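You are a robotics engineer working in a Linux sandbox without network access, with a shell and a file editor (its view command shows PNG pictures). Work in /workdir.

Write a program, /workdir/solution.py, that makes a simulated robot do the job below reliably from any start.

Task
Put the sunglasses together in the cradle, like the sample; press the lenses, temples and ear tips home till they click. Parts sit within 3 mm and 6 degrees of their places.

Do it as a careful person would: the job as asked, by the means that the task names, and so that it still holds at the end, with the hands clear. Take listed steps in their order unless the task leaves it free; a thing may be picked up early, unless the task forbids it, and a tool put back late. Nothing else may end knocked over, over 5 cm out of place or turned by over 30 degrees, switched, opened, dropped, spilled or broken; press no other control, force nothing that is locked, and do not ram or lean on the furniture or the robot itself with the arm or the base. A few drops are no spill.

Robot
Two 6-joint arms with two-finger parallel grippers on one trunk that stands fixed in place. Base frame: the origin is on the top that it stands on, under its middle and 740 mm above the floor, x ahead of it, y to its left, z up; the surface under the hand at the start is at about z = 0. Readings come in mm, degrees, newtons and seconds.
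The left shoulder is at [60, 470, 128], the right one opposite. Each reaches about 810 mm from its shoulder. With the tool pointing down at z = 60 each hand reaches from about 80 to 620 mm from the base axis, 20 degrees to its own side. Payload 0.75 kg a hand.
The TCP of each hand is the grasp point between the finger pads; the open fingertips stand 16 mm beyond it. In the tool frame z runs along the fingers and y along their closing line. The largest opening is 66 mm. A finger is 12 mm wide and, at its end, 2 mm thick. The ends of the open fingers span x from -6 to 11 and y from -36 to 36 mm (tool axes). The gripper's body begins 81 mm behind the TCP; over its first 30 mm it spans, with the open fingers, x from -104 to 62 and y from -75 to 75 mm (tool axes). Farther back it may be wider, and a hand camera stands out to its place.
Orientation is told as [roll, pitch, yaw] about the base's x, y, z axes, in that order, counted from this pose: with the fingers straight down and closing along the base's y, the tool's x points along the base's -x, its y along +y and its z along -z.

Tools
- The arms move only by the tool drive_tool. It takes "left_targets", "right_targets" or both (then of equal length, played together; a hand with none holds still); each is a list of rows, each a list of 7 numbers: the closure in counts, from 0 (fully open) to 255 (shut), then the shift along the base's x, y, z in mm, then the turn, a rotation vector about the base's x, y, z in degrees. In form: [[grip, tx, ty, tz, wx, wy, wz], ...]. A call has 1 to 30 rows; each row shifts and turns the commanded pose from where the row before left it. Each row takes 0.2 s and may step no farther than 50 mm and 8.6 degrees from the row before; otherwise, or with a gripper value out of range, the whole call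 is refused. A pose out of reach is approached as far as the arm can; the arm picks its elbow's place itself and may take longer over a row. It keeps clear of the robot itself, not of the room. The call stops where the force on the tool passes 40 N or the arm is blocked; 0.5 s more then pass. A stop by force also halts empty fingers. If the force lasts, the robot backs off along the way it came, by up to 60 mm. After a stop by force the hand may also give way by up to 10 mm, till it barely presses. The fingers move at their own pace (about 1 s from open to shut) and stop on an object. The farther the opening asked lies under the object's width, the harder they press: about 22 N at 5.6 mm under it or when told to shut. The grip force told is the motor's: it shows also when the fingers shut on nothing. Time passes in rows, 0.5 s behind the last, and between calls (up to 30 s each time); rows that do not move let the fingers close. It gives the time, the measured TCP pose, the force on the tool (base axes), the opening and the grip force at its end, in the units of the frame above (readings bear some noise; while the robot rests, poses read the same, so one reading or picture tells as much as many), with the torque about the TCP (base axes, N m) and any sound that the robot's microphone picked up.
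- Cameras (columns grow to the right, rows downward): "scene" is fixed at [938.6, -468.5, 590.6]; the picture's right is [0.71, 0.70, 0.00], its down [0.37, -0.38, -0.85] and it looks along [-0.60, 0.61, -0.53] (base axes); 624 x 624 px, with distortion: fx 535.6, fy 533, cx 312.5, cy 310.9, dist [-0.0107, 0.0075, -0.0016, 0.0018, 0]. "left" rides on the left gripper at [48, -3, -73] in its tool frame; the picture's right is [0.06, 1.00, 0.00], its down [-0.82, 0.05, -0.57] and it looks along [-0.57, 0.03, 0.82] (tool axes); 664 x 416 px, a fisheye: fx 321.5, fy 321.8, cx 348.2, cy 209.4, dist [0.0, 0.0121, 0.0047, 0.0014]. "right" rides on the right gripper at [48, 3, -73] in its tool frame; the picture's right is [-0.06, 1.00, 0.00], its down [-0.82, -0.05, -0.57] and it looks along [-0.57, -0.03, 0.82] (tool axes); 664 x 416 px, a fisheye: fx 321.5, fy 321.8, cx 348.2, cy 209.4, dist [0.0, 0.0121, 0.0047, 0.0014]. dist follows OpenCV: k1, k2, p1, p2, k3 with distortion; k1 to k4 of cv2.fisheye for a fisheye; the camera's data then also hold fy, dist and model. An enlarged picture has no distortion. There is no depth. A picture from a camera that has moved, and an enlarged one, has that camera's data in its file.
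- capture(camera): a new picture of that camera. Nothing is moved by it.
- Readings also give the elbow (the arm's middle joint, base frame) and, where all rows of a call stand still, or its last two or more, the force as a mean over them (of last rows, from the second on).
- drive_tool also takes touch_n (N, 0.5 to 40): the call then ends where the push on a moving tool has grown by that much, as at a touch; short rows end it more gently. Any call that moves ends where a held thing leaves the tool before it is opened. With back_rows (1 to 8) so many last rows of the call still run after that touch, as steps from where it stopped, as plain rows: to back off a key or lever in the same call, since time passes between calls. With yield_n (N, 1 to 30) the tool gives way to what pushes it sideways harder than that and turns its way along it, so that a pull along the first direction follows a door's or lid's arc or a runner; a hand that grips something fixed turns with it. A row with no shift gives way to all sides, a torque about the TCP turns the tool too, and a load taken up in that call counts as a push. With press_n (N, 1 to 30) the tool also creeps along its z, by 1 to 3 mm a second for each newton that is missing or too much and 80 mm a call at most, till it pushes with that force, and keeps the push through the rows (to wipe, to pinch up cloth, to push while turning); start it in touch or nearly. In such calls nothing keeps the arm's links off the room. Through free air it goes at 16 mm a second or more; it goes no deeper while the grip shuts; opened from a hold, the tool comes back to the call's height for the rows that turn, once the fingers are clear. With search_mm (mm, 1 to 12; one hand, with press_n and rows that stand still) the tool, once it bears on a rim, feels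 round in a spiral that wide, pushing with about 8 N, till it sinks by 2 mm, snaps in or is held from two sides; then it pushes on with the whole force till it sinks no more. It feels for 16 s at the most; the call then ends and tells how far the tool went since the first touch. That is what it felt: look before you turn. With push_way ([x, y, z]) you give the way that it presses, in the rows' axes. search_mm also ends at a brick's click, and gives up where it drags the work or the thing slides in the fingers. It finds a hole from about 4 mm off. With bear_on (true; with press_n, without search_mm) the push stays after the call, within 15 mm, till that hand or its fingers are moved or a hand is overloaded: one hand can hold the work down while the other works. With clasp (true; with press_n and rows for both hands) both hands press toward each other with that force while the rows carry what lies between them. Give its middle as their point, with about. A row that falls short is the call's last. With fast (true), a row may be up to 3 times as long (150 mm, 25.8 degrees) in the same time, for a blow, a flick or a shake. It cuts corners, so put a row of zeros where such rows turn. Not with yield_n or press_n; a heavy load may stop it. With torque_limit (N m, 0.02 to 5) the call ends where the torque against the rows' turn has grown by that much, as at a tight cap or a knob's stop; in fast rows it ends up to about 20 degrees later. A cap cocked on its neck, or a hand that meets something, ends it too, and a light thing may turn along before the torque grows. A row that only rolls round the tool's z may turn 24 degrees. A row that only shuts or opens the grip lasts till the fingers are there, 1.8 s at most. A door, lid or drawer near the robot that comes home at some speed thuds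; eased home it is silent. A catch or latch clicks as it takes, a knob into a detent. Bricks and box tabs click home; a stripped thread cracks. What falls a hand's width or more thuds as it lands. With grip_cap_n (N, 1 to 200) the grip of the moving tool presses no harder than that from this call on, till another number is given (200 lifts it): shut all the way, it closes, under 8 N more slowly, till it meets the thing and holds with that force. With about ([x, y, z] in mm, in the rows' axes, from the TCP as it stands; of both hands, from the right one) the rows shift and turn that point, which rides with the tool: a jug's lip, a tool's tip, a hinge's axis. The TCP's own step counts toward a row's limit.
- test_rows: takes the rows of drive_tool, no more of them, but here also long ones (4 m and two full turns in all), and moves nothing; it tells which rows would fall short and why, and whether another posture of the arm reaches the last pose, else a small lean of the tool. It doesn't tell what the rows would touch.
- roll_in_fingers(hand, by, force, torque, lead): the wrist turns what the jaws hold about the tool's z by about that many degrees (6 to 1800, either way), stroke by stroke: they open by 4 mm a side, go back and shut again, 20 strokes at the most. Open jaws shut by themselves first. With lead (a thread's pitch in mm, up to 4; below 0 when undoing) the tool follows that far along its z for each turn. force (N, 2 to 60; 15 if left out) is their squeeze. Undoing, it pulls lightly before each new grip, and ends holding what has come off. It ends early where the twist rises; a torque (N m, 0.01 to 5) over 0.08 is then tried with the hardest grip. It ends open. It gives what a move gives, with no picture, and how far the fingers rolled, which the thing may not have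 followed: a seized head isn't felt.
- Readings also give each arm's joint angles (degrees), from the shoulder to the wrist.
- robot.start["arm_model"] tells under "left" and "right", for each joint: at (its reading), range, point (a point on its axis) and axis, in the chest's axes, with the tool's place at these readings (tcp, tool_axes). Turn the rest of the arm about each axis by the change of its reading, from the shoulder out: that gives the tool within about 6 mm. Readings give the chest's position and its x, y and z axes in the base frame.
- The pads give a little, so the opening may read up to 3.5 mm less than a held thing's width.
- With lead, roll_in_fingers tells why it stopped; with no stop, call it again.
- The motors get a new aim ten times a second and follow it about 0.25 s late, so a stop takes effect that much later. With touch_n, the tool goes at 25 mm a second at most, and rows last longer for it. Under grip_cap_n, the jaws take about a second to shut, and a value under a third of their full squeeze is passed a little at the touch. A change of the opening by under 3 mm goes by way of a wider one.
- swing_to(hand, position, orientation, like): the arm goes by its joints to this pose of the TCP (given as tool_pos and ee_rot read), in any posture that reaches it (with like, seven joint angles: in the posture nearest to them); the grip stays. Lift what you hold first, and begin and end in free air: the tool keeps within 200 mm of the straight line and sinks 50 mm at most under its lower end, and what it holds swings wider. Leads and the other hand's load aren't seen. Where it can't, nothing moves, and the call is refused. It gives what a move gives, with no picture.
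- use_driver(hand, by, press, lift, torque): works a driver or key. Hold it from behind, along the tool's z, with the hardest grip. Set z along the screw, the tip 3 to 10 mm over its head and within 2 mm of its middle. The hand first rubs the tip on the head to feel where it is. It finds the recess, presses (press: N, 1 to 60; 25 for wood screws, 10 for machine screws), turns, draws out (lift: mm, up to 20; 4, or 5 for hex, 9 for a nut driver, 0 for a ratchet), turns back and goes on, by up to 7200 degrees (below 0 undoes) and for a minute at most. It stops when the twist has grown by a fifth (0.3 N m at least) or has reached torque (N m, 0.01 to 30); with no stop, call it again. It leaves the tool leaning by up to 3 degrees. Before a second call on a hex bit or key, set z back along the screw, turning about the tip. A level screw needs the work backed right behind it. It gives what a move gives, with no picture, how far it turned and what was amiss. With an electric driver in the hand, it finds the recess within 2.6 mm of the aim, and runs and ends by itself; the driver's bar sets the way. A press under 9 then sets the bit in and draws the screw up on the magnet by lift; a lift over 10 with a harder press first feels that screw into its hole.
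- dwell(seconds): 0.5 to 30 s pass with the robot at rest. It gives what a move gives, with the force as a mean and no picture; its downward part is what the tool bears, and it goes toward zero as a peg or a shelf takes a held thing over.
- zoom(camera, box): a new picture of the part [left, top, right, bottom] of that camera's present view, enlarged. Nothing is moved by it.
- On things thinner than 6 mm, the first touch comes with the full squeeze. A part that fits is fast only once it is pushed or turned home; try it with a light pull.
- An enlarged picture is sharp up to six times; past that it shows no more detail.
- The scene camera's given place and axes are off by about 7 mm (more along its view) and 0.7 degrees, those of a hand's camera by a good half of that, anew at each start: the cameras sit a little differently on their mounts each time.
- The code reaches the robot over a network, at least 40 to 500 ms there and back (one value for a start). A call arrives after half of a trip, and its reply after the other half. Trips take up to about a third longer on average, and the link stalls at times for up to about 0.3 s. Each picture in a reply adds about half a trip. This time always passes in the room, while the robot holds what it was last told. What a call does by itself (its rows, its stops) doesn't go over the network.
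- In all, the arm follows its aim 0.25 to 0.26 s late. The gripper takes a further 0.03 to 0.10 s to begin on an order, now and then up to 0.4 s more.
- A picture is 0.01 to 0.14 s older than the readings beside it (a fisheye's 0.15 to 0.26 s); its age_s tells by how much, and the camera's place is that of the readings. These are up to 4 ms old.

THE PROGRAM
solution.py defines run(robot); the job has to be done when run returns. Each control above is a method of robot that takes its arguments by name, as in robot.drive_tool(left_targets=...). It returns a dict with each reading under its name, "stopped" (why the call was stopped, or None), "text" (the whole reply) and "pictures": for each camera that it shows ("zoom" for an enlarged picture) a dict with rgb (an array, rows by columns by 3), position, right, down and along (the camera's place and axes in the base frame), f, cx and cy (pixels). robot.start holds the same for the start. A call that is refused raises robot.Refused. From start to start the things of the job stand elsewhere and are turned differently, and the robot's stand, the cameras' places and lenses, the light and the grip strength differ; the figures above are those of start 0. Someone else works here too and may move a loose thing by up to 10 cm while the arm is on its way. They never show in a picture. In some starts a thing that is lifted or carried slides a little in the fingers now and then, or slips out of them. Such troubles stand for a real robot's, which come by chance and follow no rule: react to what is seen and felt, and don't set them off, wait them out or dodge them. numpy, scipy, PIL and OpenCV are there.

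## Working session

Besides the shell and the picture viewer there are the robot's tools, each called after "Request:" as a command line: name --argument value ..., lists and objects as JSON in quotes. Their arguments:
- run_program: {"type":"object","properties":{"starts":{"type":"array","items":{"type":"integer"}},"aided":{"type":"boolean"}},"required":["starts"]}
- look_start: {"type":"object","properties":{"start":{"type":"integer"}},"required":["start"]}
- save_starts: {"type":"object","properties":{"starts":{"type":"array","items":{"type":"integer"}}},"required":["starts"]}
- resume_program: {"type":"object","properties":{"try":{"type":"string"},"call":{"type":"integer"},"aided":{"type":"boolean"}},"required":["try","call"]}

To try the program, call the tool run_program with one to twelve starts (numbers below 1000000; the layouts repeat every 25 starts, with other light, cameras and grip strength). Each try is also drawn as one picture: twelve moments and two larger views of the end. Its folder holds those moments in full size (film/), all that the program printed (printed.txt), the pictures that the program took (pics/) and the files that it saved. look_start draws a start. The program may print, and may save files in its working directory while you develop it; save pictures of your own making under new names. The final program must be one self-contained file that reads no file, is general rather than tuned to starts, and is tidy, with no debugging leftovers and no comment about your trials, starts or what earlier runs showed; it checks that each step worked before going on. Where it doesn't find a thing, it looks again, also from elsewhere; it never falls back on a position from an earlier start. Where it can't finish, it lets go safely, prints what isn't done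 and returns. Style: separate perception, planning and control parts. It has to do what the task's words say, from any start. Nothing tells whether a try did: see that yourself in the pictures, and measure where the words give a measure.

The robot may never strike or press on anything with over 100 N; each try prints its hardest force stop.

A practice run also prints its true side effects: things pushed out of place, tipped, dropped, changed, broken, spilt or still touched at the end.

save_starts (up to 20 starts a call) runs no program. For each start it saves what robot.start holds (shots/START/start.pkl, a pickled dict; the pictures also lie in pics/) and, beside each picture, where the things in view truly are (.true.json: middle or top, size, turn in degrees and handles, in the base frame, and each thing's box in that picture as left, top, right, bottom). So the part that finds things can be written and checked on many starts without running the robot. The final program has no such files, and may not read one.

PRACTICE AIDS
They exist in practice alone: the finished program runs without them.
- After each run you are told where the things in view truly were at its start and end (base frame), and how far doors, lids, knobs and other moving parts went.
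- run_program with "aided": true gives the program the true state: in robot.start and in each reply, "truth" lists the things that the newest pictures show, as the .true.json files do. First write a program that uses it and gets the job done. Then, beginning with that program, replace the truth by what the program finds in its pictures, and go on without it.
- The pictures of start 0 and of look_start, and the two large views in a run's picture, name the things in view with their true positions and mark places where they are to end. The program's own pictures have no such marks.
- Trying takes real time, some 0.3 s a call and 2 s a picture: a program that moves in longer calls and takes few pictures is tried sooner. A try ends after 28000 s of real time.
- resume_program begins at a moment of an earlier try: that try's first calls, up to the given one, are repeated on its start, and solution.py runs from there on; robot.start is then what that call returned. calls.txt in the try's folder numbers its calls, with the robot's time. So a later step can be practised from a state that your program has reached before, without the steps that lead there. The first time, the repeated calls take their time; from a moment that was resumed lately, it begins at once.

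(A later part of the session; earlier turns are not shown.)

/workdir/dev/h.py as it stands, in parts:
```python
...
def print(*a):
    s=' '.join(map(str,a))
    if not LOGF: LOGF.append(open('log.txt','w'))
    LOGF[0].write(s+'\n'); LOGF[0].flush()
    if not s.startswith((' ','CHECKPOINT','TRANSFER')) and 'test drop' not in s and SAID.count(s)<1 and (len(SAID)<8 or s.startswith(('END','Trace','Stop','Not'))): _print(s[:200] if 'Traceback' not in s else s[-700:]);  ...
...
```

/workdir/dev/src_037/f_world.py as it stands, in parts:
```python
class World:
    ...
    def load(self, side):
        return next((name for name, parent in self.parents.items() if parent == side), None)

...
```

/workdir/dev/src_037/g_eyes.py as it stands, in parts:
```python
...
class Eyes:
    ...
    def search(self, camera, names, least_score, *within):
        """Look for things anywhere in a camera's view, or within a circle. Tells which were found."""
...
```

Request:
run_program --starts '[190,168,188,187,166,186]'

```text
start 190: the program ran to its end; ended at 603 s after 466 calls; force stops 0; side effects: none; picture: runs/039_start190/film.png
truly, at the start (base frame, mm): frame cradle middle [289.0, -26.0, 11.0], turned -13.0 degrees; sunglasses frame middle [304.0, -230.0, 19.0], turned -124.0 degrees; left tinted lens middle [383.0, -272.0, 19.0], turned 55.0 degrees; right tinted lens middle [333.0, -345.0, 19.0], turned 55.0 degrees; left temple middle [315.0, 276.0, 62.0], turned 53.0 degrees; right temple middle [362.0, 339.0, 62.0], turned 53.0 degrees; ear tip middle [388.0, 220.0, 41.0], turned 53.0 degrees; ear tip middle [436.0, 284.0, 41.0], turned 53.0 degrees; job tray middle [375.0, 281.0, 14.0], turned 53.0 degrees; job tray middle [321.0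, -283.0, 8.0], turned 55.0 degrees; mounted sample middle [112.0, 37.0, 90.0], turned 88.0 degrees
truly, at the end (base frame, mm): frame cradle middle [289.0, -26.0, 11.0], turned -13.0 degrees; sunglasses frame middle [289.0, -26.0, 21.0], turned -13.0 degrees; left tinted lens middle [256.0, -18.0, 19.0], turned -14.0 degrees; right tinted lens middle [323.0, -34.0, 19.0], turned -14.0 degrees; left temple middle [226.0, 0.0, 71.0], turned -13.0 degrees; right temple middle [358.0, -31.0, 71.0], turned -12.0 degrees; ear tip middle [226.0, -7.0, 134.0], turned -14.0 degrees; ear tip middle [354.0, -38.0, 134.0], turned -12.0 degrees; job tray middle [375.0, 278.0, 14.0], turned 53.0 degrees; job tray middle [321.0, -283.0, 8.0], turned 55.0 degrees
END mounted 7 clicks 8 pops 2 calls 466 real 758 cpu 29

start 168: the program ran to its end; ended at 564 s after 477 calls; force stops 0; side effects: none; picture: runs/039_start168/film.png
truly, at the start (base frame, mm): frame cradle middle [175.0, 41.0, 11.0], turned -35.0 degrees; sunglasses frame middle [174.0, -124.0, 13.0], turned 160.0 degrees; left tinted lens middle [132.0, -190.0, 19.0], turned 66.0 degrees; right tinted lens middle [97.0, -271.0, 19.0], turned 66.0 degrees; left temple middle [100.0, 229.0, 62.0], turned 97.0 degrees; right temple middle [90.0, 307.0, 62.0], turned 97.0 degrees; ear tip middle [191.0, 240.0, 41.0], turned 97.0 degrees; ear tip middle [181.0, 319.0, 41.0], turned 97.0 degrees; job tray middle [139.0, 274.0, 14.0], turned 97.0 degrees; job tray middle [73.0, -213.0, 8.0], turned 66.0 degrees
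truly, at the end (base frame, mm): frame cradle middle [175.0, 41.0, 11.0], turned -35.0 degrees; sunglasses frame middle [176.0, 41.0, 21.0], turned -35.0 degrees; left tinted lens middle [147.0, 61.0, 19.0], turned -35.0 degrees; right tinted lens middle [204.0, 21.0, 19.0], turned -35.0 degrees; left temple middle [126.0, 88.0, 71.0], turned -33.0 degrees; right temple middle [237.0, 10.0, 71.0], turned -35.0 degrees; ear tip middle [124.0, 81.0, 134.0], turned -34.0 degrees; ear tip middle [231.0, 5.0, 134.0], turned -35.0 degrees; job tray middle [140.0, 273.0, 14.0], turned 97.0 degrees; job tray middle [73.0, -213.0, 8.0], turned 66.0 degrees
END mounted 7 clicks 8 pops 2 calls 477 real 712 cpu 31

start 188: the program ran to its end; ended at 641 s after 492 calls; force stops 0; side effects: none; picture: runs/039_start188/film.png
truly, at the start (base frame, mm): frame cradle middle [438.0, -104.0, 11.0], turned 19.0 degrees; sunglasses frame middle [242.0, -322.0, 7.0], turned 63.0 degrees; left tinted lens middle [435.0, -282.0, 19.0], turned 83.0 degrees; right tinted lens middle [424.0, -370.0, 19.0], turned 83.0 degrees; left temple middle [373.0, 244.0, 62.0], turned 92.0 degrees; right temple middle [370.0, 323.0, 62.0], turned 92.0 degrees; ear tip middle [465.0, 247.0, 41.0], turned 92.0 degrees; ear tip middle [462.0, 327.0, 41.0], turned 92.0 degrees; job tray middle [416.0, 285.0, 14.0], turned 92.0 degrees; mounted sample middle [149.0, 100.0, 90.0], turned 84.0 degrees; job tray middle [385.0, -320.0, 8.0], turned 83.0 degrees
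truly, at the end (base frame, mm): frame cradle middle [438.0, -104.0, 11.0], turned 19.0 degrees; sunglasses frame middle [438.0, -103.0, 21.0], turned 19.0 degrees; left tinted lens middle [405.0, -114.0, 19.0], turned 20.0 degrees; right tinted lens middle [470.0, -91.0, 19.0], turned 19.0 degrees; left temple middle [370.0, -116.0, 71.0], turned 18.0 degrees; right temple middle [498.0, -71.0, 71.0], turned 18.0 degrees; ear tip middle [375.0, -122.0, 134.0], turned 19.0 degrees; ear tip middle [498.0, -78.0, 134.0], turned 18.0 degrees; job tray middle [385.0, -320.0, 8.0], turned 83.0 degrees; job tray middle [418.0, 287.0, 14.0], turned 92.0 degrees
right ear tip: it has slid in the fingers
END mounted 7 clicks 6 pops 0 calls 492 real 821 cpu 35

start 187: the program ran to its end; ended at 605 s after 449 calls; force stops 0; side effects: none; picture: runs/039_start187/film.png
truly, at the start (base frame, mm): frame cradle middle [339.0, 7.0, 11.0], turned -168.0 degrees; sunglasses frame middle [135.0, -324.0, 12.0], turned -35.0 degrees; left tinted lens middle [325.0, -269.0, 19.0], turned 113.0 degrees; right tinted lens middle [360.0, -351.0, 19.0], turned 113.0 degrees; left temple middle [245.0, 214.0, 62.0], turned 77.0 degrees; right temple middle [262.0, 290.0, 62.0], turned 77.0 degrees; ear tip middle [334.0, 192.0, 41.0], turned 77.0 degrees; ear tip middle [352.0, 270.0, 41.0], turned 77.0 degrees; job tray middle [297.0, 242.0, 14.0], turned 77.0 degrees; job tray middle [301.0, -328.0, 8.0], turned 113.0 degrees; mounted sample middle [-4.0, -173.0, 90.0], turned 91.0 degrees
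truly, at the end (base frame, mm): frame cradle middle [339.0, 7.0, 11.0], turned -168.0 degrees; sunglasses frame middle [339.0, 7.0, 21.0], turned -167.0 degrees; left tinted lens middle [373.0, 15.0, 19.0], turned -168.0 degrees; right tinted lens middle [305.0, 0.0, 19.0], turned -167.0 degrees; left temple middle [407.0, 12.0, 71.0], turned -169.0 degrees; right temple middle [275.0, -18.0, 71.0], turned -166.0 degrees; ear tip middle [403.0, 19.0, 134.0], turned -168.0 degrees; ear tip middle [275.0, -10.0, 134.0], turned -167.0 degrees; job tray middle [301.0, -328.0, 8.0], turned 113.0 degrees; job tray middle [299.0, 240.0, 14.0], turned 77.0 degrees
frame: the frame is not seen where it was
frame: it has slid in the fingers
END mounted 7 clicks 7 pops 1 calls 449 real 751 cpu 42

start 166: the program ran to its end; ended at 879 s after 685 calls; force stops 0; side effects: none; picture: runs/039_start166/film.png
truly, at the start (base frame, mm): frame cradle middle [424.0, 19.0, 11.0], turned -2.0 degrees; sunglasses frame middle [293.0, -440.0, 19.0], turned -137.0 degrees; left tinted lens middle [409.0, -316.0, 19.0], turned 86.0 degrees; right tinted lens middle [404.0, -404.0, 19.0], turned 86.0 degrees; left temple middle [284.0, 198.0, 62.0], turned 99.0 degrees; right temple middle [271.0, 275.0, 62.0], turned 99.0 degrees; ear tip middle [375.0, 212.0, 41.0], turned 99.0 degrees; ear tip middle [362.0, 291.0, 41.0], turned 99.0 degrees; job tray middle [322.0, 244.0, 14.0], turned 99.0 degrees; mounted sample middle [115.0, -198.0, 90.0], turned 127.0 degrees; job tray middle [362.0, -358.0, 8.0], turned 86.0 degrees
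truly, at the end (base frame, mm): frame cradle middle [424.0, 19.0, 11.0], turned -2.0 degrees; sunglasses frame middle [423.0, 20.0, 21.0], turned -2.0 degrees; left tinted lens middle [388.0, 21.0, 19.0], turned -1.0 degrees; right tinted lens middle [458.0, 19.0, 19.0], turned -4.0 degrees; left temple middle [356.0, 33.0, 71.0], turned -2.0 degrees; right temple middle [491.0, 28.0, 71.0], turned -4.0 degrees; ear tip middle [358.0, 26.0, 134.0], turned -4.0 degrees; ear tip middle [489.0, 20.0, 134.0], turned -3.0 degrees; job tray middle [362.0, -358.0, 8.0], turned 86.0 degrees; job tray middle [322.0, 244.0, 14.0], turned 100.0 degrees; mounted sample middle [115.0, -198.0, 90.0], turned 127.0 degrees; face cloth middle [192.0, 708.0, 19.0], its own corners [[146.0, 809.0, 3.0], [139.0, 672.0, 6.0], [229.0, 580.0, 3.0], [269.0, 760.0, 4.0]], 32% lying open
left temple: the left temple is not seen where it was
left ear tip: it has slid in the fingers
END mounted 7 clicks 8 pops 2 calls 685 real 1096 cpu 81

start 186: the program ran to its end; ended at 446 s after 410 calls; force stops 0; side effects: none; picture: runs/039_start186/film.png
truly, at the start (base frame, mm): frame cradle middle [454.0, -22.0, 11.0], turned 146.0 degrees; sunglasses frame middle [363.0, -313.0, 19.0], turned -73.0 degrees; left tinted lens middle [432.0, -337.0, 19.0], turned 104.0 degrees; right tinted lens middle [452.0, -423.0, 19.0], turned 104.0 degrees; left temple middle [352.0, 194.0, 62.0], turned 73.0 degrees; right temple middle [375.0, 269.0, 62.0], turned 73.0 degrees; ear tip middle [440.0, 167.0, 41.0], turned 73.0 degrees; ear tip middle [463.0, 244.0, 41.0], turned 73.0 degrees; job tray middle [406.0, 219.0, 14.0], turned 73.0 degrees; mounted sample middle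 [158.0, 61.0, 90.0], turned 124.0 degrees; job tray middle [399.0, -391.0, 8.0], turned 104.0 degrees
truly, at the end (base frame, mm): frame cradle middle [454.0, -22.0, 11.0], turned 146.0 degrees; sunglasses frame middle [453.0, -22.0, 21.0], turned 145.0 degrees; left tinted lens middle [482.0, -41.0, 19.0], turned 145.0 degrees; right tinted lens middle [425.0, -2.0, 19.0], turned 145.0 degrees; left temple middle [503.0, -69.0, 71.0], turned 146.0 degrees; right temple middle [392.0, 8.0, 71.0], turned 146.0 degrees; ear tip middle [506.0, -62.0, 134.0], turned 146.0 degrees; ear tip middle [398.0, 13.0, 134.0], turned 146.0 degrees; job tray middle [399.0, -391.0, 8.0], turned 104.0 degrees; job tray middle [407.0, 217.0, 14.0], turned 73.0 degrees; face cloth middle [242.0, 708.0, 19.0], its own corners [[196.0, 809.0, 3.0], [189.0, 672.0, 6.0], [279.0, 580.0, 3.0], [319.0, 760.0, 4.0]], 32% lying open
END mounted 7 clicks 7 pops 1 calls 410 real 588 cpu 27
```

```bash
cd /workdir; cat > dev/ce.sh <<'E'
#!/bin/bash
for d in runs/$1*; do echo -n "${d: -3}: "; awk '/TRANSFER .* temple .* frame move/{p=1} p' $d/log.txt | grep "TRANSFER\|ends\|heard: .*pop\|: the\|: it" | sed -e 's/array//g; s/[][() ]//g' -e 's/TRANSFER\(.\)[a-z]*\(temple\|eartip\).*\(move\|centre\|again\)$/| \1-\2-\3/; s/.*EXTRA.*pop.*/POP/; s/ends//; s/temple-//' | tr '\n' ' '; echo; done
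E
chmod +x dev/ce.sh; dev/ce.sh 039
```

```text
166: | r-move 0.6,-1.9,0.7,0.61.1 | l-move 0.4,-1.8,0.5,0.81.1 | l-centre POP -0.1,-0.7,-0.,0.60.5 | r-again POP 0.5,0.8,0.6,1.30.2 | l-again lefttemple:thelefttempleisnotseenwhereitwas | r-again 0.8,1.5,0.8,0.1-0.6 | l-again lefttemple:thelefttempleisnotseenwhereitwas | r-again -0.2,1.3,-0.3,1.1-0.1 | l-move | l-move | l-move -0.3,1.1,-0.3,1.20.0 | l-centre 0.3,0.1,0.3,0.50.2 | r-eartip-move 0.1,0.1,0.1,1.10.4 | l-eartip-move lefteartip:ithasslidinthefingers | l-eartip-move -0.5,1.,-0.5,1.30.1 
168: | r-move 0.2,-1.,1.2,0.50.7 | l-move -0.1,-1.1,1.,0.50.8 | l-centre -0.2,-0.4,1.,1.30.9 | r-centre -1.,-1.3,0.4,0.81.1 | l-centre POP 0.8,0.2,0.9,0.40.1 | r-centre -1.,-1.,-0.1,0.30.7 | l-centre POP 0.5,-0.4,0.3,-0.7-0.2 | r-eartip-move 0.7,-0.4,0.3,-0.8-0.2 | l-eartip-move 0.6,-0.4,0.3,-0.9-0.2 
186: | r-move -1.8,-1.2,0.4,1.9-1.6 | l-move -1.7,-1.2,0.5,1.9-1.6 | l-centre -0.3,-0.3,1.,1.6-1.0 | r-centre -0.4,-1.3,0.4,-0.-0.6 | l-centre -0.3,-0.2,0.4,0.7-0.5 | r-eartip-move -0.6,-0.,0.2,1.1-0.6 | l-eartip-move POP -0.9,-0.1,0.,1.3-0.7 
187: | l-move -0.7,2.8,0.6,-2.52.3 | r-move -1.,2.4,0.2,-2.42.1 | r-centre POP -0.2,1.1,-0.,0.70.2 | l-again 0.3,0.8,0.3,0.70.0 | r-again 0.1,0.7,0.2,0.50.1 | l-eartip-move -0.1,1.,-0.,0.50.2 | r-eartip-move -0.3,1.1,-0.,-0.10.5 
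188: | r-move -1.,1.7,0.2,-2.-1.6 | l-move -1.5,2.4,0.1,-2.8-2.3 | l-centre 0.9,-0.5,1.1,-1.-0.2 | r-centre 0.9,-0.1,0.7,0.50.2 | r-eartip-move righteartip:ithasslidinthefingers | r-eartip-move 0.3,-0.3,-0.2,1.20.7 | l-eartip-move 0.1,-0.1,-0.5,1.40.7 
190: | r-move 0.2,-0.,0.5,1.60.7 | l-move 0.5,-0.1,0.9,1.70.8 | r-centre -0.8,-1.2,-0.4,0.50.8 | l-centre POP 0.3,-0.1,0.3,-0.1-0.0 | r-again POP -0.2,0.3,-0.7,-2.-1.0 | l-again -0.,0.2,-0.5,-1.8-0.9 | r-centre 0.5,2.,-0.1,-0.4-1.1 | r-eartip-move 0.5,2.,-0.1,-0.5-1.1 | l-eartip-move 0.8,1.2,0.3,-0.6-0.8 
```

```bash
cd /workdir; cat > /tmp/pp.py <<'E'
import re,pickle,glob
for d in sorted(glob.glob('/workdir/runs/039*')):
    L={n:(k,a,r) for n,k,a,r in pickle.load(open(d+'/log.pkl','rb'))['log']}; cur=''
    for l in open(d+'/log.txt'):
        if l.startswith('TRANSFER'): cur=l.strip()
        m=re.search(r'\[(\d+)\] EXTRA.*heard: (.*pop.*)\'',l)
        if m and not cur.endswith('move'):
            n=int(m[1]); s=cur.split()[3]
            print(d[-3:],cur[9:],m[2],[(L[i][1][s+'_targets'][0][0],len(L[i][1][s+'_targets']),[round(sum(r[j] for r in L[i][1][s+'_targets']),1) for j in (1,2,3)],round(L[i][2][s+'_tool_pos'][2]-L[i-1][2].get(s+'_tool_pos',[0,0,0])[2],1)) for i in (n-1,n) if L[i][0]=='drive_tool'])
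E
python3 /tmp/pp.py
```

```text
166 left temple left 5.5 5 1.69 frame centre pop [(255, 1, [0.8, 0.1, -0.8], 0.2), (255, 1, [1.9, -1.7, -3.4], 1.0)]
166 right temple left 5.5 30 2.6 frame press_again pop [(255, 2, [-2.0, 3.7, -9.1], -0.2), (168, 2, [6.8, -15.5, 43.8], -1.6)]
168 left temple left 5.5 0 1.86 frame centre pop [(255, 1, [3.7, 3.0, 3.5], 0.2), (255, 1, [1.1, 0.1, 1.4], 0.4)]
168 left temple left 5.5 0 1.85 frame centre pop [(255, 1, [1.7, 1.7, 1.5], 0.1), (255, 1, [0.8, 0.7, 2.3], 0.0)]
187 right temple right 5.5 0 1.64 frame centre pop [(255, 1, [-0.4, 0.2, 0.1], 0.0), (255, 1, [1.1, 4.0, 3.3], 0.3)]
190 left temple left 5.5 10 1.74 frame centre pop [(255, 1, [0.9, 0.6, 0.0], 0.0), (255, 1, [0.9, 0.3, 0.1], -0.5)]
190 right temple right 5.5 5 1.68 frame press_again pop [(255, 2, [-0.8, -1.9, -4.5], 0.0), (168, 2, [3.1, 9.0, 23.3], -8.6)]
```

```bash
cd /workdir && ls && ls dev && diff -r src dev/src_037; cat dev/final.sh; cat dev/build.sh; wc -l src/*.py
```

```text
dev
pics
runs
shots
solution.py
src
start0
after.sh
aid.py
b_robot_old.py
ba.py
build.sh
ce.sh
ctl0.py
d_edges_old.py
drop.py
e1.py
e2.py
e3.py
explib.py
f1.py
f2.py
f3.py
f4.py
f5.py
final.sh
fitlib.py
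fy.py
h.py
kin.py
lib1.py
lib2.py
mont.py
p1.pkl
p1.py
p2.pkl
p2.py
p3.py
p4.py
p5.py
p6.py
p7.py
p8.py
plot.py
s1.py
sc.py
sc2.py
sc3.py
shapes0.py
shapes1.py
src_022
src_023
src_027
src_031
src_034
src_037
sub.py
t1.py
t10.py
t10b.py
t11.py
t12.py
t13.py
t14.py
t15.py
t2.py
t3.py
t4.py
t5.py
t6.py
t7.py
t8.py
t9.py
tw.py
x1.py
x2.py
x3.py
x30.py
x4.py
x5.py
xlib.py
diff -r src/k_arm.py dev/src_037/k_arm.py
98c98
<         steps = np.array([difference(*pair) for pair in itertools.pairwise(map(self.linkage.tool, fine))]) / spread(32, 6)
---
>         steps = np.array([difference(*pair) for pair in itertools.pairwise(map(self.linkage.tool, fine))]) / spread(38, 7)
diff -r src/m_job.py dev/src_037/m_job.py
17c17
<     MOST_TWIST, MOST_OFFSET = 3 * DEG, 1.6
---
>     MOST_TWIST = 3 * DEG
74c74
<         """Grip mounted parts of one kind anew till all have clicked and none sits twisted or off its place."""
---
>         """Press mounted parts anew till all have clicked and none sits twisted."""
76,81c76,79
<             kind, offset = PARTS[name].kind, difference(self.world.pose(name), self.world.pose("cradle") @ assembled(name))
<             twisted = kind == "ear tip" and abs(yaw_of(self.world.belief.poses[name])) > self.MOST_TWIST
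<             aside = kind == "temple" and len(names) == 2 and norm(offset[:2]) > self.MOST_OFFSET
<             action = self.press_again if twisted or not self.all_clicked() else self.centre if aside else None
<             if action and (transfer := Planner(self.world, name, self.failed).search([], [PARTS[name].seat])):
<                 self.attempt(action, transfer)
---
>             twisted = PARTS[name].kind == "ear tip" and abs(yaw_of(self.world.belief.poses[name])) > self.MOST_TWIST
>             if twisted or not self.all_clicked():
>                 if transfer := Planner(self.world, name, self.failed).search([], [PARTS[name].seat]):
>                     self.attempt(self.press_again, transfer)
256,265d253
<     def centre(self, arm, transfer):
<         """Draw the frame by a temple to the middle of its play between the pegs."""
<         world, name, pinch = self.world, transfer.name, carry(transfer.grip.tool, FINGERTIP)
<         self.approach(arm, transfer)
<         arm.open_to(0)
<         point = carry(inverse(arm.tool) @ world.pose(name), pinch) * (1, 0, 1)
<         arm.settle(carry(world.pose("cradle") @ assembled(name), pinch), point, (0.7, 0.7, 2))
<         self.release(arm, transfer, spread(0.3, 0.7))
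<         self.leave(arm, transfer)
< 
434c422,423
<         (self.press_lens if PARTS[transfer.name].kind == "lens" else self.press_gripped)(arm, transfer)
---
>         lens = PARTS[transfer.name].kind == "lens"
>         (self.press_lens if lens else self.press_gripped)(arm, transfer)
436,452c425,430
<             self.leave(arm, transfer)
< 
<     def leave(self, arm, transfer):
<         """Take the open hand off a mounted part, and look at how that sits."""
<         name, kind = transfer.name, PARTS[transfer.name].kind
<         arm.glide(backed(arm.tool, transfer.grip.retreat))
<         if kind == "temple":
<             # The frame follows a gripped temple as far as the pegs let it.
<             self.world.belief.loosen("frame", spread((0.5, 0.5, 0), (0, 0, 1)))
<             for camera, thing in itertools.product((arm.side, "scene"), ("cradle", "frame")):
<                 self.eyes.look(camera, thing)
<         if kind == "ear tip":
<             # An ear tip may roll between the fingers, and so turn on its pin.
<             self.world.belief.loosen(name, spread(0, (0, 0, 8)))
<             self.eyes.look("scene", name)
<         self.see(arm.side, "frame" if kind == "lens" else name)
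<         print('   ends', [difference(self.world.pose("frame") @ assembled(n), self.world.pose("cradle") @ assembled(n))[:2].round(1) for n in ('left temple', 'right temple')], round(yaw_of(self.world.belief.poses['frame']) / DEG, 1))  # DEV
---
>             arm.glide(backed(arm.tool, transfer.grip.retreat))
>             if PARTS[transfer.name].kind == "ear tip":
>                 # An ear tip may roll between the fingers, and so turn on its pin.
>                 self.world.belief.loosen(transfer.name, spread(0, (0, 0, 8)))
>                 self.eyes.look("scene", transfer.name)
>             self.see(arm.side, "frame" if lens else transfer.name)
#!/bin/bash
cd /workdir; cat src/*.py | grep -v '# DEV' > solution.py; python3 -c "import ast;ast.parse(open('/workdir/solution.py').read())"; wc solution.py
#!/bin/bash
cd /workdir; cat src/*.py dev/aid.py dev/h.py "$@" > solution.py; python3 -c "import ast;ast.parse(open('/workdir/solution.py').read())"
   111 src/a_geometry.py
   106 src/a_shape.py
    90 src/b_robot.py
   227 src/c_things.py
   276 src/d_edges.py
    58 src/d_search.py
    65 src/e_belief.py
   150 src/f_world.py
   224 src/g_eyes.py
   265 src/h_plan.py
   174 src/k_arm.py
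   502 src/m_job.py
  2248 total
```

```bash
cd /workdir && cat src/m_job.py
```

```text
# ======================================================================================
# Control: the job.
# ======================================================================================

class Changed(Trouble):
    """Things are no longer as the plan took them to be."""


class GiveUp(Exception):
    """The job cannot be finished."""


class Job:
    """Mounts the parts one by one, and tries again where a step has not worked."""

    TRIES = 45
    MOST_TWIST, MOST_OFFSET = 3 * DEG, 1.6
    KINDS = ["frame", "lens", "temple", "ear tip"]
    SURVEY = [(280, 330), (400, 90), (270, 190), (160, 130), (150, 280), (0, 240)]
    SECOND_SURVEY = [(380, 400), (400, 200), (300, 40), (180, 30), (80, 180), (-40, 330), (-60, 160)]
    FEELING = [(0, 0), (0, 0), (0, 1.3), (0, -1.3), (0.9, 0), (-0.9, 0), (0, 2.6), (0, -2.6)]

    def __init__(self, robot):
        self.world = World(robot.start)
        self.eyes = Eyes(robot, self.world)
        self.arms = {side: Arm(robot, self.world, side) for side in SIDES}
        self.mounted, self.lost, self.failed = [], [], []
        self.stuck = self.latched_before = self.pops_before = 0

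    def run(self):
        try:
            self.prepare()
            for _ in range(self.TRIES):
                with contextlib.suppress(Changed):
                    if len(self.mounted) < len(PARTS):
                        self.step()
        except (Trouble, GiveUp) as trouble:
            print(f"Stopped: {trouble}.")
        for arm in self.arms.values():
            with contextlib.suppress(Trouble):
                self.empty_hand(arm)
                arm.park()
        if len(self.mounted) < len(PARTS):
            print("Not mounted:", ", ".join(name for name in PARTS if name not in self.mounted))
        elif not self.all_clicked():
            print("All parts are in their seats, but one was not heard to click home.")

    def step(self):
        """Make one transfer of the part that comes next."""
        for arm in self.arms.values():
            self.note_slip(arm)
        while self.lost:
            self.find_again(self.lost.pop())
        names = [name for name in PARTS if name not in self.mounted]
        kind = min((PARTS[name].kind for name in names), key=self.KINDS.index)
        held = [name for name in names if self.world.parents[name] in SIDES]
        name = (held or easiest_order(self.world, [name for name in names if PARTS[name].kind == kind]))[0]
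        if not held:
            self.visit(self.nearer_side(name), name)
        planner = Planner(self.world, name, self.failed)
        transfer = planner.next_transfer() if PARTS[name].kind == kind else planner.put_down()
        if held and transfer is None:
            self.let_go(self.arms[self.world.parents[name]])
        elif transfer is None:
            self.stuck += 1
            if self.stuck > 2:
                raise GiveUp(f"no arm can take the {name} to its seat")
            self.lost.append(name)
        elif self.attempt(self.move, transfer) and transfer.goal is PARTS[name].seat:
            self.mounted.append(name)
            self.finish([other for other in self.mounted[::-1] if PARTS[other].kind == kind])

    def finish(self, names):
        """Grip mounted parts of one kind anew till all have clicked and none sits twisted or off its place."""
        for name in 3 * names:
            kind, offset = PARTS[name].kind, difference(self.world.pose(name), self.world.pose("cradle") @ assembled(name))
            twisted = kind == "ear tip" and abs(yaw_of(self.world.belief.poses[name])) > self.MOST_TWIST
            aside = kind == "temple" and len(names) == 2 and norm(offset[:2]) > self.MOST_OFFSET
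            action = self.press_again if twisted or not self.all_clicked() else self.centre if aside else None
            if action and (transfer := Planner(self.world, name, self.failed).search([], [PARTS[name].seat])):
                self.attempt(action, transfer)

    def attempt(self, action, transfer):
        """Do something by a transfer and tell whether it has worked. If it has not, get the hand clear."""
        print('TRANSFER', transfer.name, transfer.side, round(transfer.grip.width, 1), round(np.arcsin(-transfer.grip.tool[2, 0]) / DEG), round(transfer.cost, 2), transfer.goal.parent, action.__name__)  # DEV
        self.latched_before, self.pops_before = self.world.latched, self.world.pops
        try:
            action(self.use(transfer.side), transfer)
            return True
        except Trouble as trouble:
            print(f"{transfer.name}: {trouble}")
            placed = self.clicked() or self.on_pin(transfer)
            if placed:
                self.world.put(transfer.name, transfer.goal.parent, transfer.goal.pose, spread(0.3, 0.7))
            elif not isinstance(trouble, Changed) or self.lost == [transfer.name]:
                place = self.world.locate(transfer.goal) if self.world.load(transfer.side) else self.world.pose(transfer.name)
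                self.failed += [place @ transfer.grip.tool] * (4 if isinstance(trouble, OutOfReach) else 1)
            self.draw_back(self.arms[transfer.side], transfer)
            return placed

    def on_pin(self, transfer):
        """Whether a part is an ear tip that sits deep on its pin. Lifting it from there could take the glasses along."""
        miss = difference(self.world.pose(transfer.name), self.world.locate(transfer.goal))
        return transfer.goal.depth == PIN_LENGTH and norm(miss[:3]) < 10

    def clicked(self):
        """Whether something has clicked home in the present attempt."""
        return self.world.latched > self.latched_before

    def all_clicked(self, *more):
        """Whether the mounted parts, and some more, have been heard to click. The frame has no click."""
        return self.world.latched >= len({*self.mounted, *more} - {"frame"})

    def use(self, side):
        """An arm, with the other one out of its way."""
        self.arms[OTHER_SIDE[side]].park()
        return self.arms[side]

    def nearer_side(self, name):
        return SIDES[int(self.world.pose(name)[1, 3] < 0)]

    # Finding things.

    def prepare(self):
        """Find the things, and learn by them how the arms' readings err."""
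        self.eyes.search("scene", ["sample"], 0.6)
        for arm in self.arms.values():
            arm.aim[1] -= 4 * DEG
            arm.anchor()
        for arm in self.arms.values():
            arm.park()
        for arm in self.arms.values():
            self.check_camera(arm)
        missing = [name for name in ("sample", "frame", "lens tray", "temple tray", "cradle") if name not in self.world.parents]
        missing = self.survey(missing, self.SURVEY, 0.7)
        if set(missing) - {"sample"}:
            missing = self.survey(missing, self.SECOND_SURVEY + self.SURVEY, 0.5)
        if set(missing) - {"sample"}:
            raise GiveUp("not found: " + ", ".join(missing))
        for side in SIDES:
            with contextlib.suppress(Changed):
                self.visit(side, "cradle")
            if not missing and side == self.nearer_side("sample") and self.face(side, self.world.pose("sample")[:2, 3], 340):
                self.eyes.search(side, ["sample"], 0.6)
        self.arms[SIDES[-1]].park()
        for name in ("frame", "cradle"):
            self.eyes.look("scene", name)

    def check_camera(self, arm):
        """Look at the fingers, over another background if they do not show clearly."""
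        seen = 0
        for x, y in self.SURVEY:
            for opening in (20, 50):
                arm.open_to(opening)
                seen += self.eyes.look_at_fingers(arm.side)
            if seen >= 2:
                break
            self.face(arm.side, (x, y * np.sign(arm.linkage.shoulder[1])), 340)
        arm.open_to(FULL_OPENING)

    def face(self, side, target, height, plumb=False):
        """Take a hand's camera over a point of the table. Tells whether it got there."""
        q = viewpoint(self.world, side, target, height, plumb)
        if q is not None:
            with contextlib.suppress(Trouble):
                self.use(side).travel(q)
                if not self.world.load(side):
                    self.arms[side].open_to(FULL_OPENING)
                return True
        return False

    def survey(self, names, targets, least_score):
        """Look over each arm's half of the table. Tells which things are still missing."""
        for (side, way), (x, y) in itertools.product(zip(SIDES, (1, -1)), targets):
            if names and self.face(side, (x, y * way), 340):
                found = self.eyes.search(side, names, least_score)
                names = [name for name in names if name not in found]
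        return names

    def seek(self, name, everywhere=False):
        """Look for a thing near its last place, and then everywhere if so told. Tells whether it was found."""
        last, side = self.world.pose(name)[:2, 3], self.nearer_side(name)
        sides = sorted((side, OTHER_SIDE[side]), key=lambda side: bool(self.world.load(side)))
        views = [(side, target) for side in sides for target in (last, *disc(*last, 90, 4))
                 if norm(target - self.world.linkages[side].shoulder[:2]) < 750]
        far = [np.array((x, y * way)) for x, y in self.SURVEY + self.SECOND_SURVEY for way in (1, -1) if everywhere]
        views += [(SIDES[int(target[1] < 0)], target) for target in sorted(far, key=lambda target: norm(target - last))]
        for side, target in views:
            before = self.world.snapshot()
            if self.face(side, target, 280) and self.eyes.search(side, [name], 0.55, (target, 200)):
                side, spot = self.nearer_side(name), self.world.middle(name)
                if name not in PARTS or not self.face(side, spot, 170, plumb=True) or self.eyes.search(side, [name], 0.5, (spot, 50)):
                    return True
                self.world.restore(before)
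        return False

    def find_again(self, name):
        """Look for a thing at its place, then for what it was on, and then for the thing by itself."""
        world, root = self.world, self.world.root(name)

        def in_place(least_support):
            side = self.nearer_side(name)
            if name == root or not self.face(side, world.pose(name)[:2, 3], 230):
                return False
            before = world.snapshot()
            seen = self.eyes.track(side, name) and max(self.eyes.look(eye, name).support for eye in (side, "scene")) > least_support
            if not seen:
                world.restore(before)
            return seen

        if not (in_place(0.75) or name != root and self.seek(root) and in_place(0.75)
                or self.seek(name) or in_place(0.5) or self.seek(name, everywhere=True)):
            raise GiveUp(f"the {name} is not found")
        self.mounted = [other for other in self.mounted if world.parents[other] is not None]

    def visit(self, side, name):
        """Look at a thing from above if this arm does not know its place well; of things in one tray, at the clearest first."""
        world = self.world
        if self.eyes.unsureness(side, name) > 4 and self.face(side, world.pose(name)[:2, 3], 230):
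            for other in world.family("temple tray"):
                if world.parents[name] == "temple tray" and other != name and other.endswith("ear tip"):
                    self.eyes.look(side, other)
            self.see(side, name)

    def see(self, side, name, points=None, margin=10.0):
        if not self.eyes.track(side, name, points, margin):
            self.lost.append(name)
            raise Changed(f"the {name} is not seen where it was")

    # Handling parts.

    def move(self, arm, transfer):
        """Take a part to a transfer's goal, and press it home if that is its seat."""
        world, name, seat = self.world, transfer.name, PARTS[transfer.name].seat
        if not world.load(arm.side):
            self.approach(arm, transfer)
            self.lift(arm, transfer)
        if not any(self.lower(arm, transfer, offset) for offset in self.FEELING):
            raise Trouble("it does not go into its place")
        if transfer.goal is not seat:
            self.release(arm, transfer, spread(1.5, 3))
        elif PARTS[name].kind in ("frame", "lens"):
            self.release(arm, transfer, spread((1.2, 1.2, 0.3), (0.5, 0.5, 2)))
        if transfer.goal is seat and name != "frame":
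            self.press_home(arm, transfer)
            return
        arm.glide(backed(arm.tool, transfer.grip.retreat))
        self.see(arm.side, name)
        if transfer.goal is seat and norm(difference(world.belief.poses[name], seat.pose) / spread((3, 3, 1.5), (2, 1.2, 5))) > 1:
            raise Trouble("it does not lie flat between the pegs")

    def press_again(self, arm, transfer):
        self.approach(arm, transfer)
        self.press_home(arm, transfer)

    def centre(self, arm, transfer):
        """Draw the frame by a temple to the middle of its play between the pegs."""
        world, name, pinch = self.world, transfer.name, carry(transfer.grip.tool, FINGERTIP)
        self.approach(arm, transfer)
        arm.open_to(0)
        point = carry(inverse(arm.tool) @ world.pose(name), pinch) * (1, 0, 1)
        arm.settle(carry(world.pose("cradle") @ assembled(name), pinch), point, (0.7, 0.7, 2))
        self.release(arm, transfer, spread(0.3, 0.7))
        self.leave(arm, transfer)

    def draw_back(self, arm, transfer):
        """Get a hand clear after a trouble, with the part if it still holds it."""
        world, grip = self.world, transfer.grip
        near = norm(difference(arm.tool, world.pose(transfer.name) @ grip.tool)[:3])
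        with contextlib.suppress(Trouble):
            arm.relax()
        self.note_slip(arm)
        with contextlib.suppress(Trouble):
            if not world.load(arm.side):
                arm.open_to(max(world.openings[arm.side], grip.width + 10))
                arm.glide(backed(arm.tool, max(grip.retreat - near, 5)))
        with contextlib.suppress(Trouble):
            arm.glide(shifted(arm.tool, Z * 30), 5)

    def note_slip(self, arm):
        if self.world.load(arm.side) and self.world.openings[arm.side] < 2:
            self.lose(self.world.load(arm.side))

    def lose(self, name):
        """A part that has left the fingers is taken to be in the place below them, or else on the table."""
        world, spot = self.world, self.world.pose(name)[:3, 3]
        world.lay(name, shifted(resting_poses(name)[0], spot * (1, 1, 0)))
        for place, reach in ((PARTS[name].store, (60, 60, 150)), (PARTS[name].seat, (8, 8, 70))):
            if place and norm((spot - world.locate(place)[:3, 3]) / reach) < 1:
                world.put(name, place.parent, place.pose, spread((1, 1, 3), 2))
        self.lost.append(name)

    def empty_hand(self, arm):
        world = self.world
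        for _ in range(3):
            if transfer := world.load(arm.side) and Planner(world, world.load(arm.side), self.failed).put_down():
                self.attempt(self.move, transfer)
        if world.load(arm.side):
            self.let_go(arm)

    def let_go(self, arm):
        """Open a hand just above a free place of the table, for a part that cannot be set down in any planned way."""
        world, name = self.world, self.world.load(arm.side)
        places = Planner(world, name).free_places(resting_poses(name))
        targets = sorted((place.pose[:2, 3] for place in places), key=lambda target: norm(target - arm.linkage.shoulder[:2]))
        if not any(self.face(arm.side, target, 200) for target in targets):
            arm.park()
        for _ in range(5):
            arm.glide(shifted(arm.tool, -Z * max(Room(world, arm.side).gap(arm.joints) - 4, 0)))
        arm.open_to(FULL_OPENING)
        self.lose(name)
        arm.glide(shifted(arm.tool, Z * 60))

    def widest(self, arm, transfer, q):
        """How far to open round a part, so that some room is left behind the fingers."""
        room, width = Room(self.world, arm.side, transfer.name, other_arm=False), transfer.grip.width
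        gaps = {slack: min(3, *(room.gaps(q, width + share * slack)[0] for share in (1, 1.5))) for slack in (17, 13, 9, 6)}
        return width + next(slack for slack, gap in gaps.items() if gap > max(gaps.values()) - 0.7)

    def approach(self, arm, transfer):
        """Bring the open fingers round a part."""
        name, side, grip = transfer.name, arm.side, transfer.grip

        def grasp():
            return self.world.pose(name) @ grip.tool

        self.visit(side, name)
        arm.open_to(self.widest(arm, transfer, arm.posture(grasp())))
        arm.travel(arm.posture(backed(grasp(), grip.retreat)))
        self.see(side, name, margin=20)
        arm.glide(backed(grasp(), grip.retreat - 12))
        arm.glide(backed(grasp(), 14))
        self.see(side, name)
        arm.settle(carry(backed(grasp(), 5), FINGERTIP), FINGERTIP, (1.5, 1.5, 2.5))
        arm.settle(carry(grasp(), FINGERTIP), FINGERTIP, (1.8, 1.8, 0.9))

    def lift(self, arm, transfer):
        world, name, side = self.world, transfer.name, arm.side
        spot, opening = carry(world.pose(name) @ transfer.grip.tool, FINGERTIP), world.openings[side]
        arm.open_to(0)
        print('   crept', (carry(arm.tool, FINGERTIP) - spot).round(1))  # DEV
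        # The arm creeps while the fingers shut, and a lens has little height to spare.
        if PARTS[name].kind == "lens" and abs(carry(arm.tool, FINGERTIP)[2] - spot[2]) > 1.2:
            arm.open_to(opening)
            arm.settle(spot, FINGERTIP, (2.5, 2.5, 0.7))
            arm.open_to(0)
        print('   width', world.openings[side])  # DEV
        if not -4 < world.openings[side] - transfer.grip.width < 2.5:
            raise Trouble("the fingers missed it")
        world.attach(name, side)
        give = spread((0.3, 1, 0.2), (2, 0.7, 2)) if PARTS[name].kind == "temple" else spread((0.7, 1.5, 0.4), (2, 2, 4))
        world.belief.loosen(name, give, transfer.grip.tool @ pose(None, FINGERTIP))
        arm.glide(shifted(arm.tool, Z * (transfer.origin.depth + 25)), 5)
        before = world.snapshot()
        if self.eyes.look(side, name).support < 0.68:
            world.restore(before)
            self.see_load(arm, transfer)

    def above(self, transfer, height):
        """The tool's pose with its load at a height over the goal."""
        return shifted(self.world.locate(transfer.goal), Z * height) @ inverse(self.world.belief.poses[transfer.name])

    def see_load(self, arm, transfer):
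        if self.world.openings[arm.side] < 2:
            raise Changed("it has slipped out of the fingers")
        near = [name for name in ("frame", "left temple", "right temple") if self.world.parents[name] in ("cradle", "frame")
                and norm(difference(self.world.pose(name), arm.tool)[:2]) < 100]
        if not self.eyes.look_at_load(arm.side, near):
            arm.glide(shifted(arm.tool, Z * 40))
            if not self.eyes.look_at_load(arm.side, near):
                self.let_go(arm)
                raise Changed("it is not seen how it lies in the fingers")
        if norm(difference(inverse(self.world.belief.poses[transfer.name]), transfer.grip.tool) / spread(5, 7)) > 1:
            raise Changed("it has slid in the fingers")

    def see_goal(self, arm, transfer, see):
        if transfer.goal.parent == "cradle":
            see(arm.side, "cradle", margin=5)
        elif transfer.goal.parent in PARTS:
            see(arm.side, transfer.goal.parent, self.world.locate(transfer.goal)[None, :3, 3], 45)
        elif transfer.goal.parent == "temple tray" and not self.eyes.look(arm.side, "temple tray").found:
            for name in self.world.family("temple tray")[1:]:
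                see(arm.side, name)

    def lower(self, arm, transfer, offset):
        """Bring a held part over its place and lower it into it. Where it lands on the rim, lift it again."""
        world, goal = self.world, transfer.goal
        arm.travel(arm.posture(self.above(transfer, goal.depth + 35)))
        self.see_load(arm, transfer)
        self.see_goal(arm, transfer, self.see)
        arm.glide(self.above(transfer, goal.depth + 9))
        self.see_goal(arm, transfer, self.eyes.track)
        engaged, play = max(goal.depth - 3, 2.5), 4.0
        if goal.parent == "frame" and PARTS[transfer.name].kind == "lens":
            # A lens goes into its rim only till the fingertips rest on that.
            tips = carry(inverse(world.belief.poses[transfer.name]), FINGERTIP + np.outer((-1, 1), X) * FINGERTIP_HALF_WIDTH)
            engaged, play = max(engaged, goal.depth + 0.8 - tips[:, 2].min()), 1.1
        nose, spot = world.belief.poses[transfer.name][:3, 3], carry(world.locate(goal), (*offset, 0))
        for _ in range(3):
            arm.settle(spot + Z * (goal.depth + 2.5), nose, (0.6, 0.6, 1.6))
            for deeper in (0, 1.5, 3, 5):
                arm.nudge(spot + Z * (min(engaged, goal.depth - 1) - 1.5 - deeper) - carry(arm.tool, nose), nose, may_touch=True)
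                miss = carry(arm.tool, nose) - spot
                print('   lower', offset, miss.round(2))  # DEV
                strayed = norm(miss[:2]) > 1 and deeper == 0 and miss[2] > goal.depth - 2
                if miss[2] < engaged or strayed or self.clicked():
                    break
            # A temple that has popped out would come along with an ear tip that is lifted from it.
            if miss[2] < engaged and norm(miss[:2]) < play or self.clicked() or world.pops > self.pops_before:
                return True
            for rise in (3, 4, 6):
                if carry(arm.tool, nose)[2] < spot[2] + goal.depth + 1:
                    arm.nudge(Z * (spot[2] + goal.depth + rise - carry(arm.tool, nose)[2]), nose, may_touch=True)
            if not strayed:
                break
        self.unsettle()
        arm.glide(self.above(transfer, goal.depth + 35))
        return False

    def unsettle(self):
        """The cradle and the frame in it may have been pushed a little."""
        self.world.belief.loosen("cradle", spread((0.3, 0.3, 0), (0, 0, 0.15)))
        if self.world.parents["frame"] == "cradle":
            self.world.belief.loosen("frame", spread((0.6, 0.6, 0.05), (0.1, 0.05, 0.5)))

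    def release(self, arm, transfer, doubt):
        arm.open_to(self.widest(arm, transfer, arm.joints), relaxing=True)
        self.world.put(transfer.name, transfer.goal.parent, transfer.goal.pose, doubt)
        self.unsettle()

    # Pressing parts home.

    def press_home(self, arm, transfer):
        (self.press_lens if PARTS[transfer.name].kind == "lens" else self.press_gripped)(arm, transfer)
        with contextlib.suppress(Trouble):
            self.leave(arm, transfer)

    def leave(self, arm, transfer):
        """Take the open hand off a mounted part, and look at how that sits."""
        name, kind = transfer.name, PARTS[transfer.name].kind
        arm.glide(backed(arm.tool, transfer.grip.retreat))
        if kind == "temple":
            # The frame follows a gripped temple as far as the pegs let it.
            self.world.belief.loosen("frame", spread((0.5, 0.5, 0), (0, 0, 1)))
            for camera, thing in itertools.product((arm.side, "scene"), ("cradle", "frame")):
                self.eyes.look(camera, thing)
        if kind == "ear tip":
            # An ear tip may roll between the fingers, and so turn on its pin.
            self.world.belief.loosen(name, spread(0, (0, 0, 8)))
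            self.eyes.look("scene", name)
        self.see(arm.side, "frame" if kind == "lens" else name)
        print('   ends', [difference(self.world.pose("frame") @ assembled(n), self.world.pose("cradle") @ assembled(n))[:2].round(1) for n in ('left temple', 'right temple')], round(yaw_of(self.world.belief.poses['frame']) / DEG, 1))  # DEV

    def press(self, arm, name, spot, point):
        """Push harder and harder till all has clicked. Tells whether the part has clicked, or at least gone all the way."""
        for force in (2, 4, 7, 10, 14):
            arm.push(spot, point, force)
            miss = carry(arm.tool, point) - spot
            print('   press', force, miss.round(2))  # DEV
            astray = miss[2] < -2.5 or norm(miss[:2]) > 5
            if astray and not self.clicked():
                raise Trouble("the push misses its seat")
            if astray or self.all_clicked(name) and (miss[2] < 1.3 or force > 4) or miss[2] < 0.7 and force > 7:
                break
        return self.clicked() or miss[2] < 0.7

    def press_gripped(self, arm, transfer):
        """Press a part in the fingers and let go while pressing. If it pops out then, grip and press it anew."""
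        world, name, spot = self.world, transfer.name, self.world.locate(transfer.goal)[:3, 3]
        for _ in range(3):
            nose = carry(inverse(arm.tool), world.pose(name)[:3, 3])
            arm.open_to(0)
            twist = difference(world.locate(transfer.goal), world.pose(name))[5].clip(-20 * DEG, 20 * DEG)
            if abs(twist) > self.MOST_TWIST / 2 and PARTS[name].kind == "ear tip":
                arm.push(spot, nose, 4)
                arm.push(spot, nose, 4, twist)
            if not self.press(arm, name, spot, nose) and PARTS[name].kind == "temple" and world.load(arm.side):
                raise Trouble("it does not click")
            pops = world.pops
            self.release(arm, transfer, spread(0.3 if self.all_clicked(name) else (0.3, 0.3, 3), 0.7))
            if world.pops == pops:
                return
            with contextlib.suppress(Trouble):
                arm.settle(spot, nose, (0.8, 0.8, 3))

    def press_lens(self, arm, transfer):
        """Press a lens that lies in its rim with the tips of the shut fingers."""
        spot = carry(self.world.pose(transfer.name), Z * LENS_THICKNESS)
        corner = FINGERTIP - X * FINGERTIP_HALF_WIDTH * np.tanh(20 * arm.tool[2, 0])
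        arm.glide(shifted(arm.tool, Z * 16))
        arm.open_to(0)
        arm.settle(spot + Z * 5, corner, (2, 2, 2))
        clicked = self.press(arm, transfer.name, spot, corner)
        arm.relax()
        arm.glide(shifted(arm.tool, Z * 12))
        arm.open_to(FULL_OPENING - 10)
        if not clicked:
            raise Trouble("it does not click")


def run(robot):
    Job(robot).run()
```

```bash
cd /workdir && mkdir -p dev/src_039 && cp src/*.py dev/src_039/ && cp dev/src_037/m_job.py src/m_job.py && diff -r src dev/src_037; dev/final.sh; grep -n 'DEV\|print(' solution.py; awk 'length>130' solution.py | wc -l; awk '{ if (length>m) m=length } END {print m}' solution.py; sed -n 1,60p solution.py
```

```text
diff -r src/k_arm.py dev/src_037/k_arm.py
98c98
<         steps = np.array([difference(*pair) for pair in itertools.pairwise(map(self.linkage.tool, fine))]) / spread(32, 6)
---
>         steps = np.array([difference(*pair) for pair in itertools.pairwise(map(self.linkage.tool, fine))]) / spread(38, 7)
  2219  13347 116449 solution.py
1782:            print(f"Stopped: {trouble}.")
1788:            print("Not mounted:", ", ".join(name for name in PARTS if name not in self.mounted))
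1790:            print("All parts are in their seats, but one was not heard to click home.")
1832:            print(f"{transfer.name}: {trouble}")
13
147
import contextlib
import functools
import itertools
import re
from dataclasses import dataclass, replace

import cv2
import numpy as np
from scipy.spatial import ConvexHull, KDTree
from scipy.spatial.transform import Rotation

# ======================================================================================
# Geometry. Lengths are in mm, angles in radians, poses are 4 x 4 matrices.
# ======================================================================================

DEG = np.pi / 180
X, Y, Z = np.eye(3)


def turn(vector):
    """Rotation matrix of a rotation vector."""
    return cv2.Rodrigues(np.asarray(vector, float))[0]


def turn_vector(matrix):
    """Rotation vector of a rotation matrix."""
    skew = np.array([matrix[2, 1] - matrix[1, 2], matrix[0, 2] - matrix[2, 0], matrix[1, 0] - matrix[0, 1]]) / 2
    sine, cosine = norm(skew), (matrix[0, 0] + matrix[1, 1] + matrix[2, 2] - 1) / 2
    if cosine < -0.9:
        return Rotation.from_matrix(matrix[:3, :3]).as_rotvec()
    return skew if sine < 1e-9 else skew * np.arctan2(sine, cosine) / sine


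def pose(rotation=None, position=None):
    result = np.eye(4)
    if rotation is not None:
        result[:3, :3] = rotation
    if position is not None:
        result[:3, 3] = position
    return result


def flat_pose(x, y, z, yaw):
    return pose(turn(Z * yaw), (x, y, z))


def inverse(frame):
    return pose(frame[:3, :3].T, -frame[:3, :3].T @ frame[:3, 3])


def carry(frame, points):
    """Points given in a frame, in that frame's parent."""
    return np.asarray(points, float) @ frame[:3, :3].T + frame[:3, 3]


def shifted(frame, shift):
    return pose(frame[:3, :3], frame[:3, 3] + shift)


def backed(frame, distance):
```

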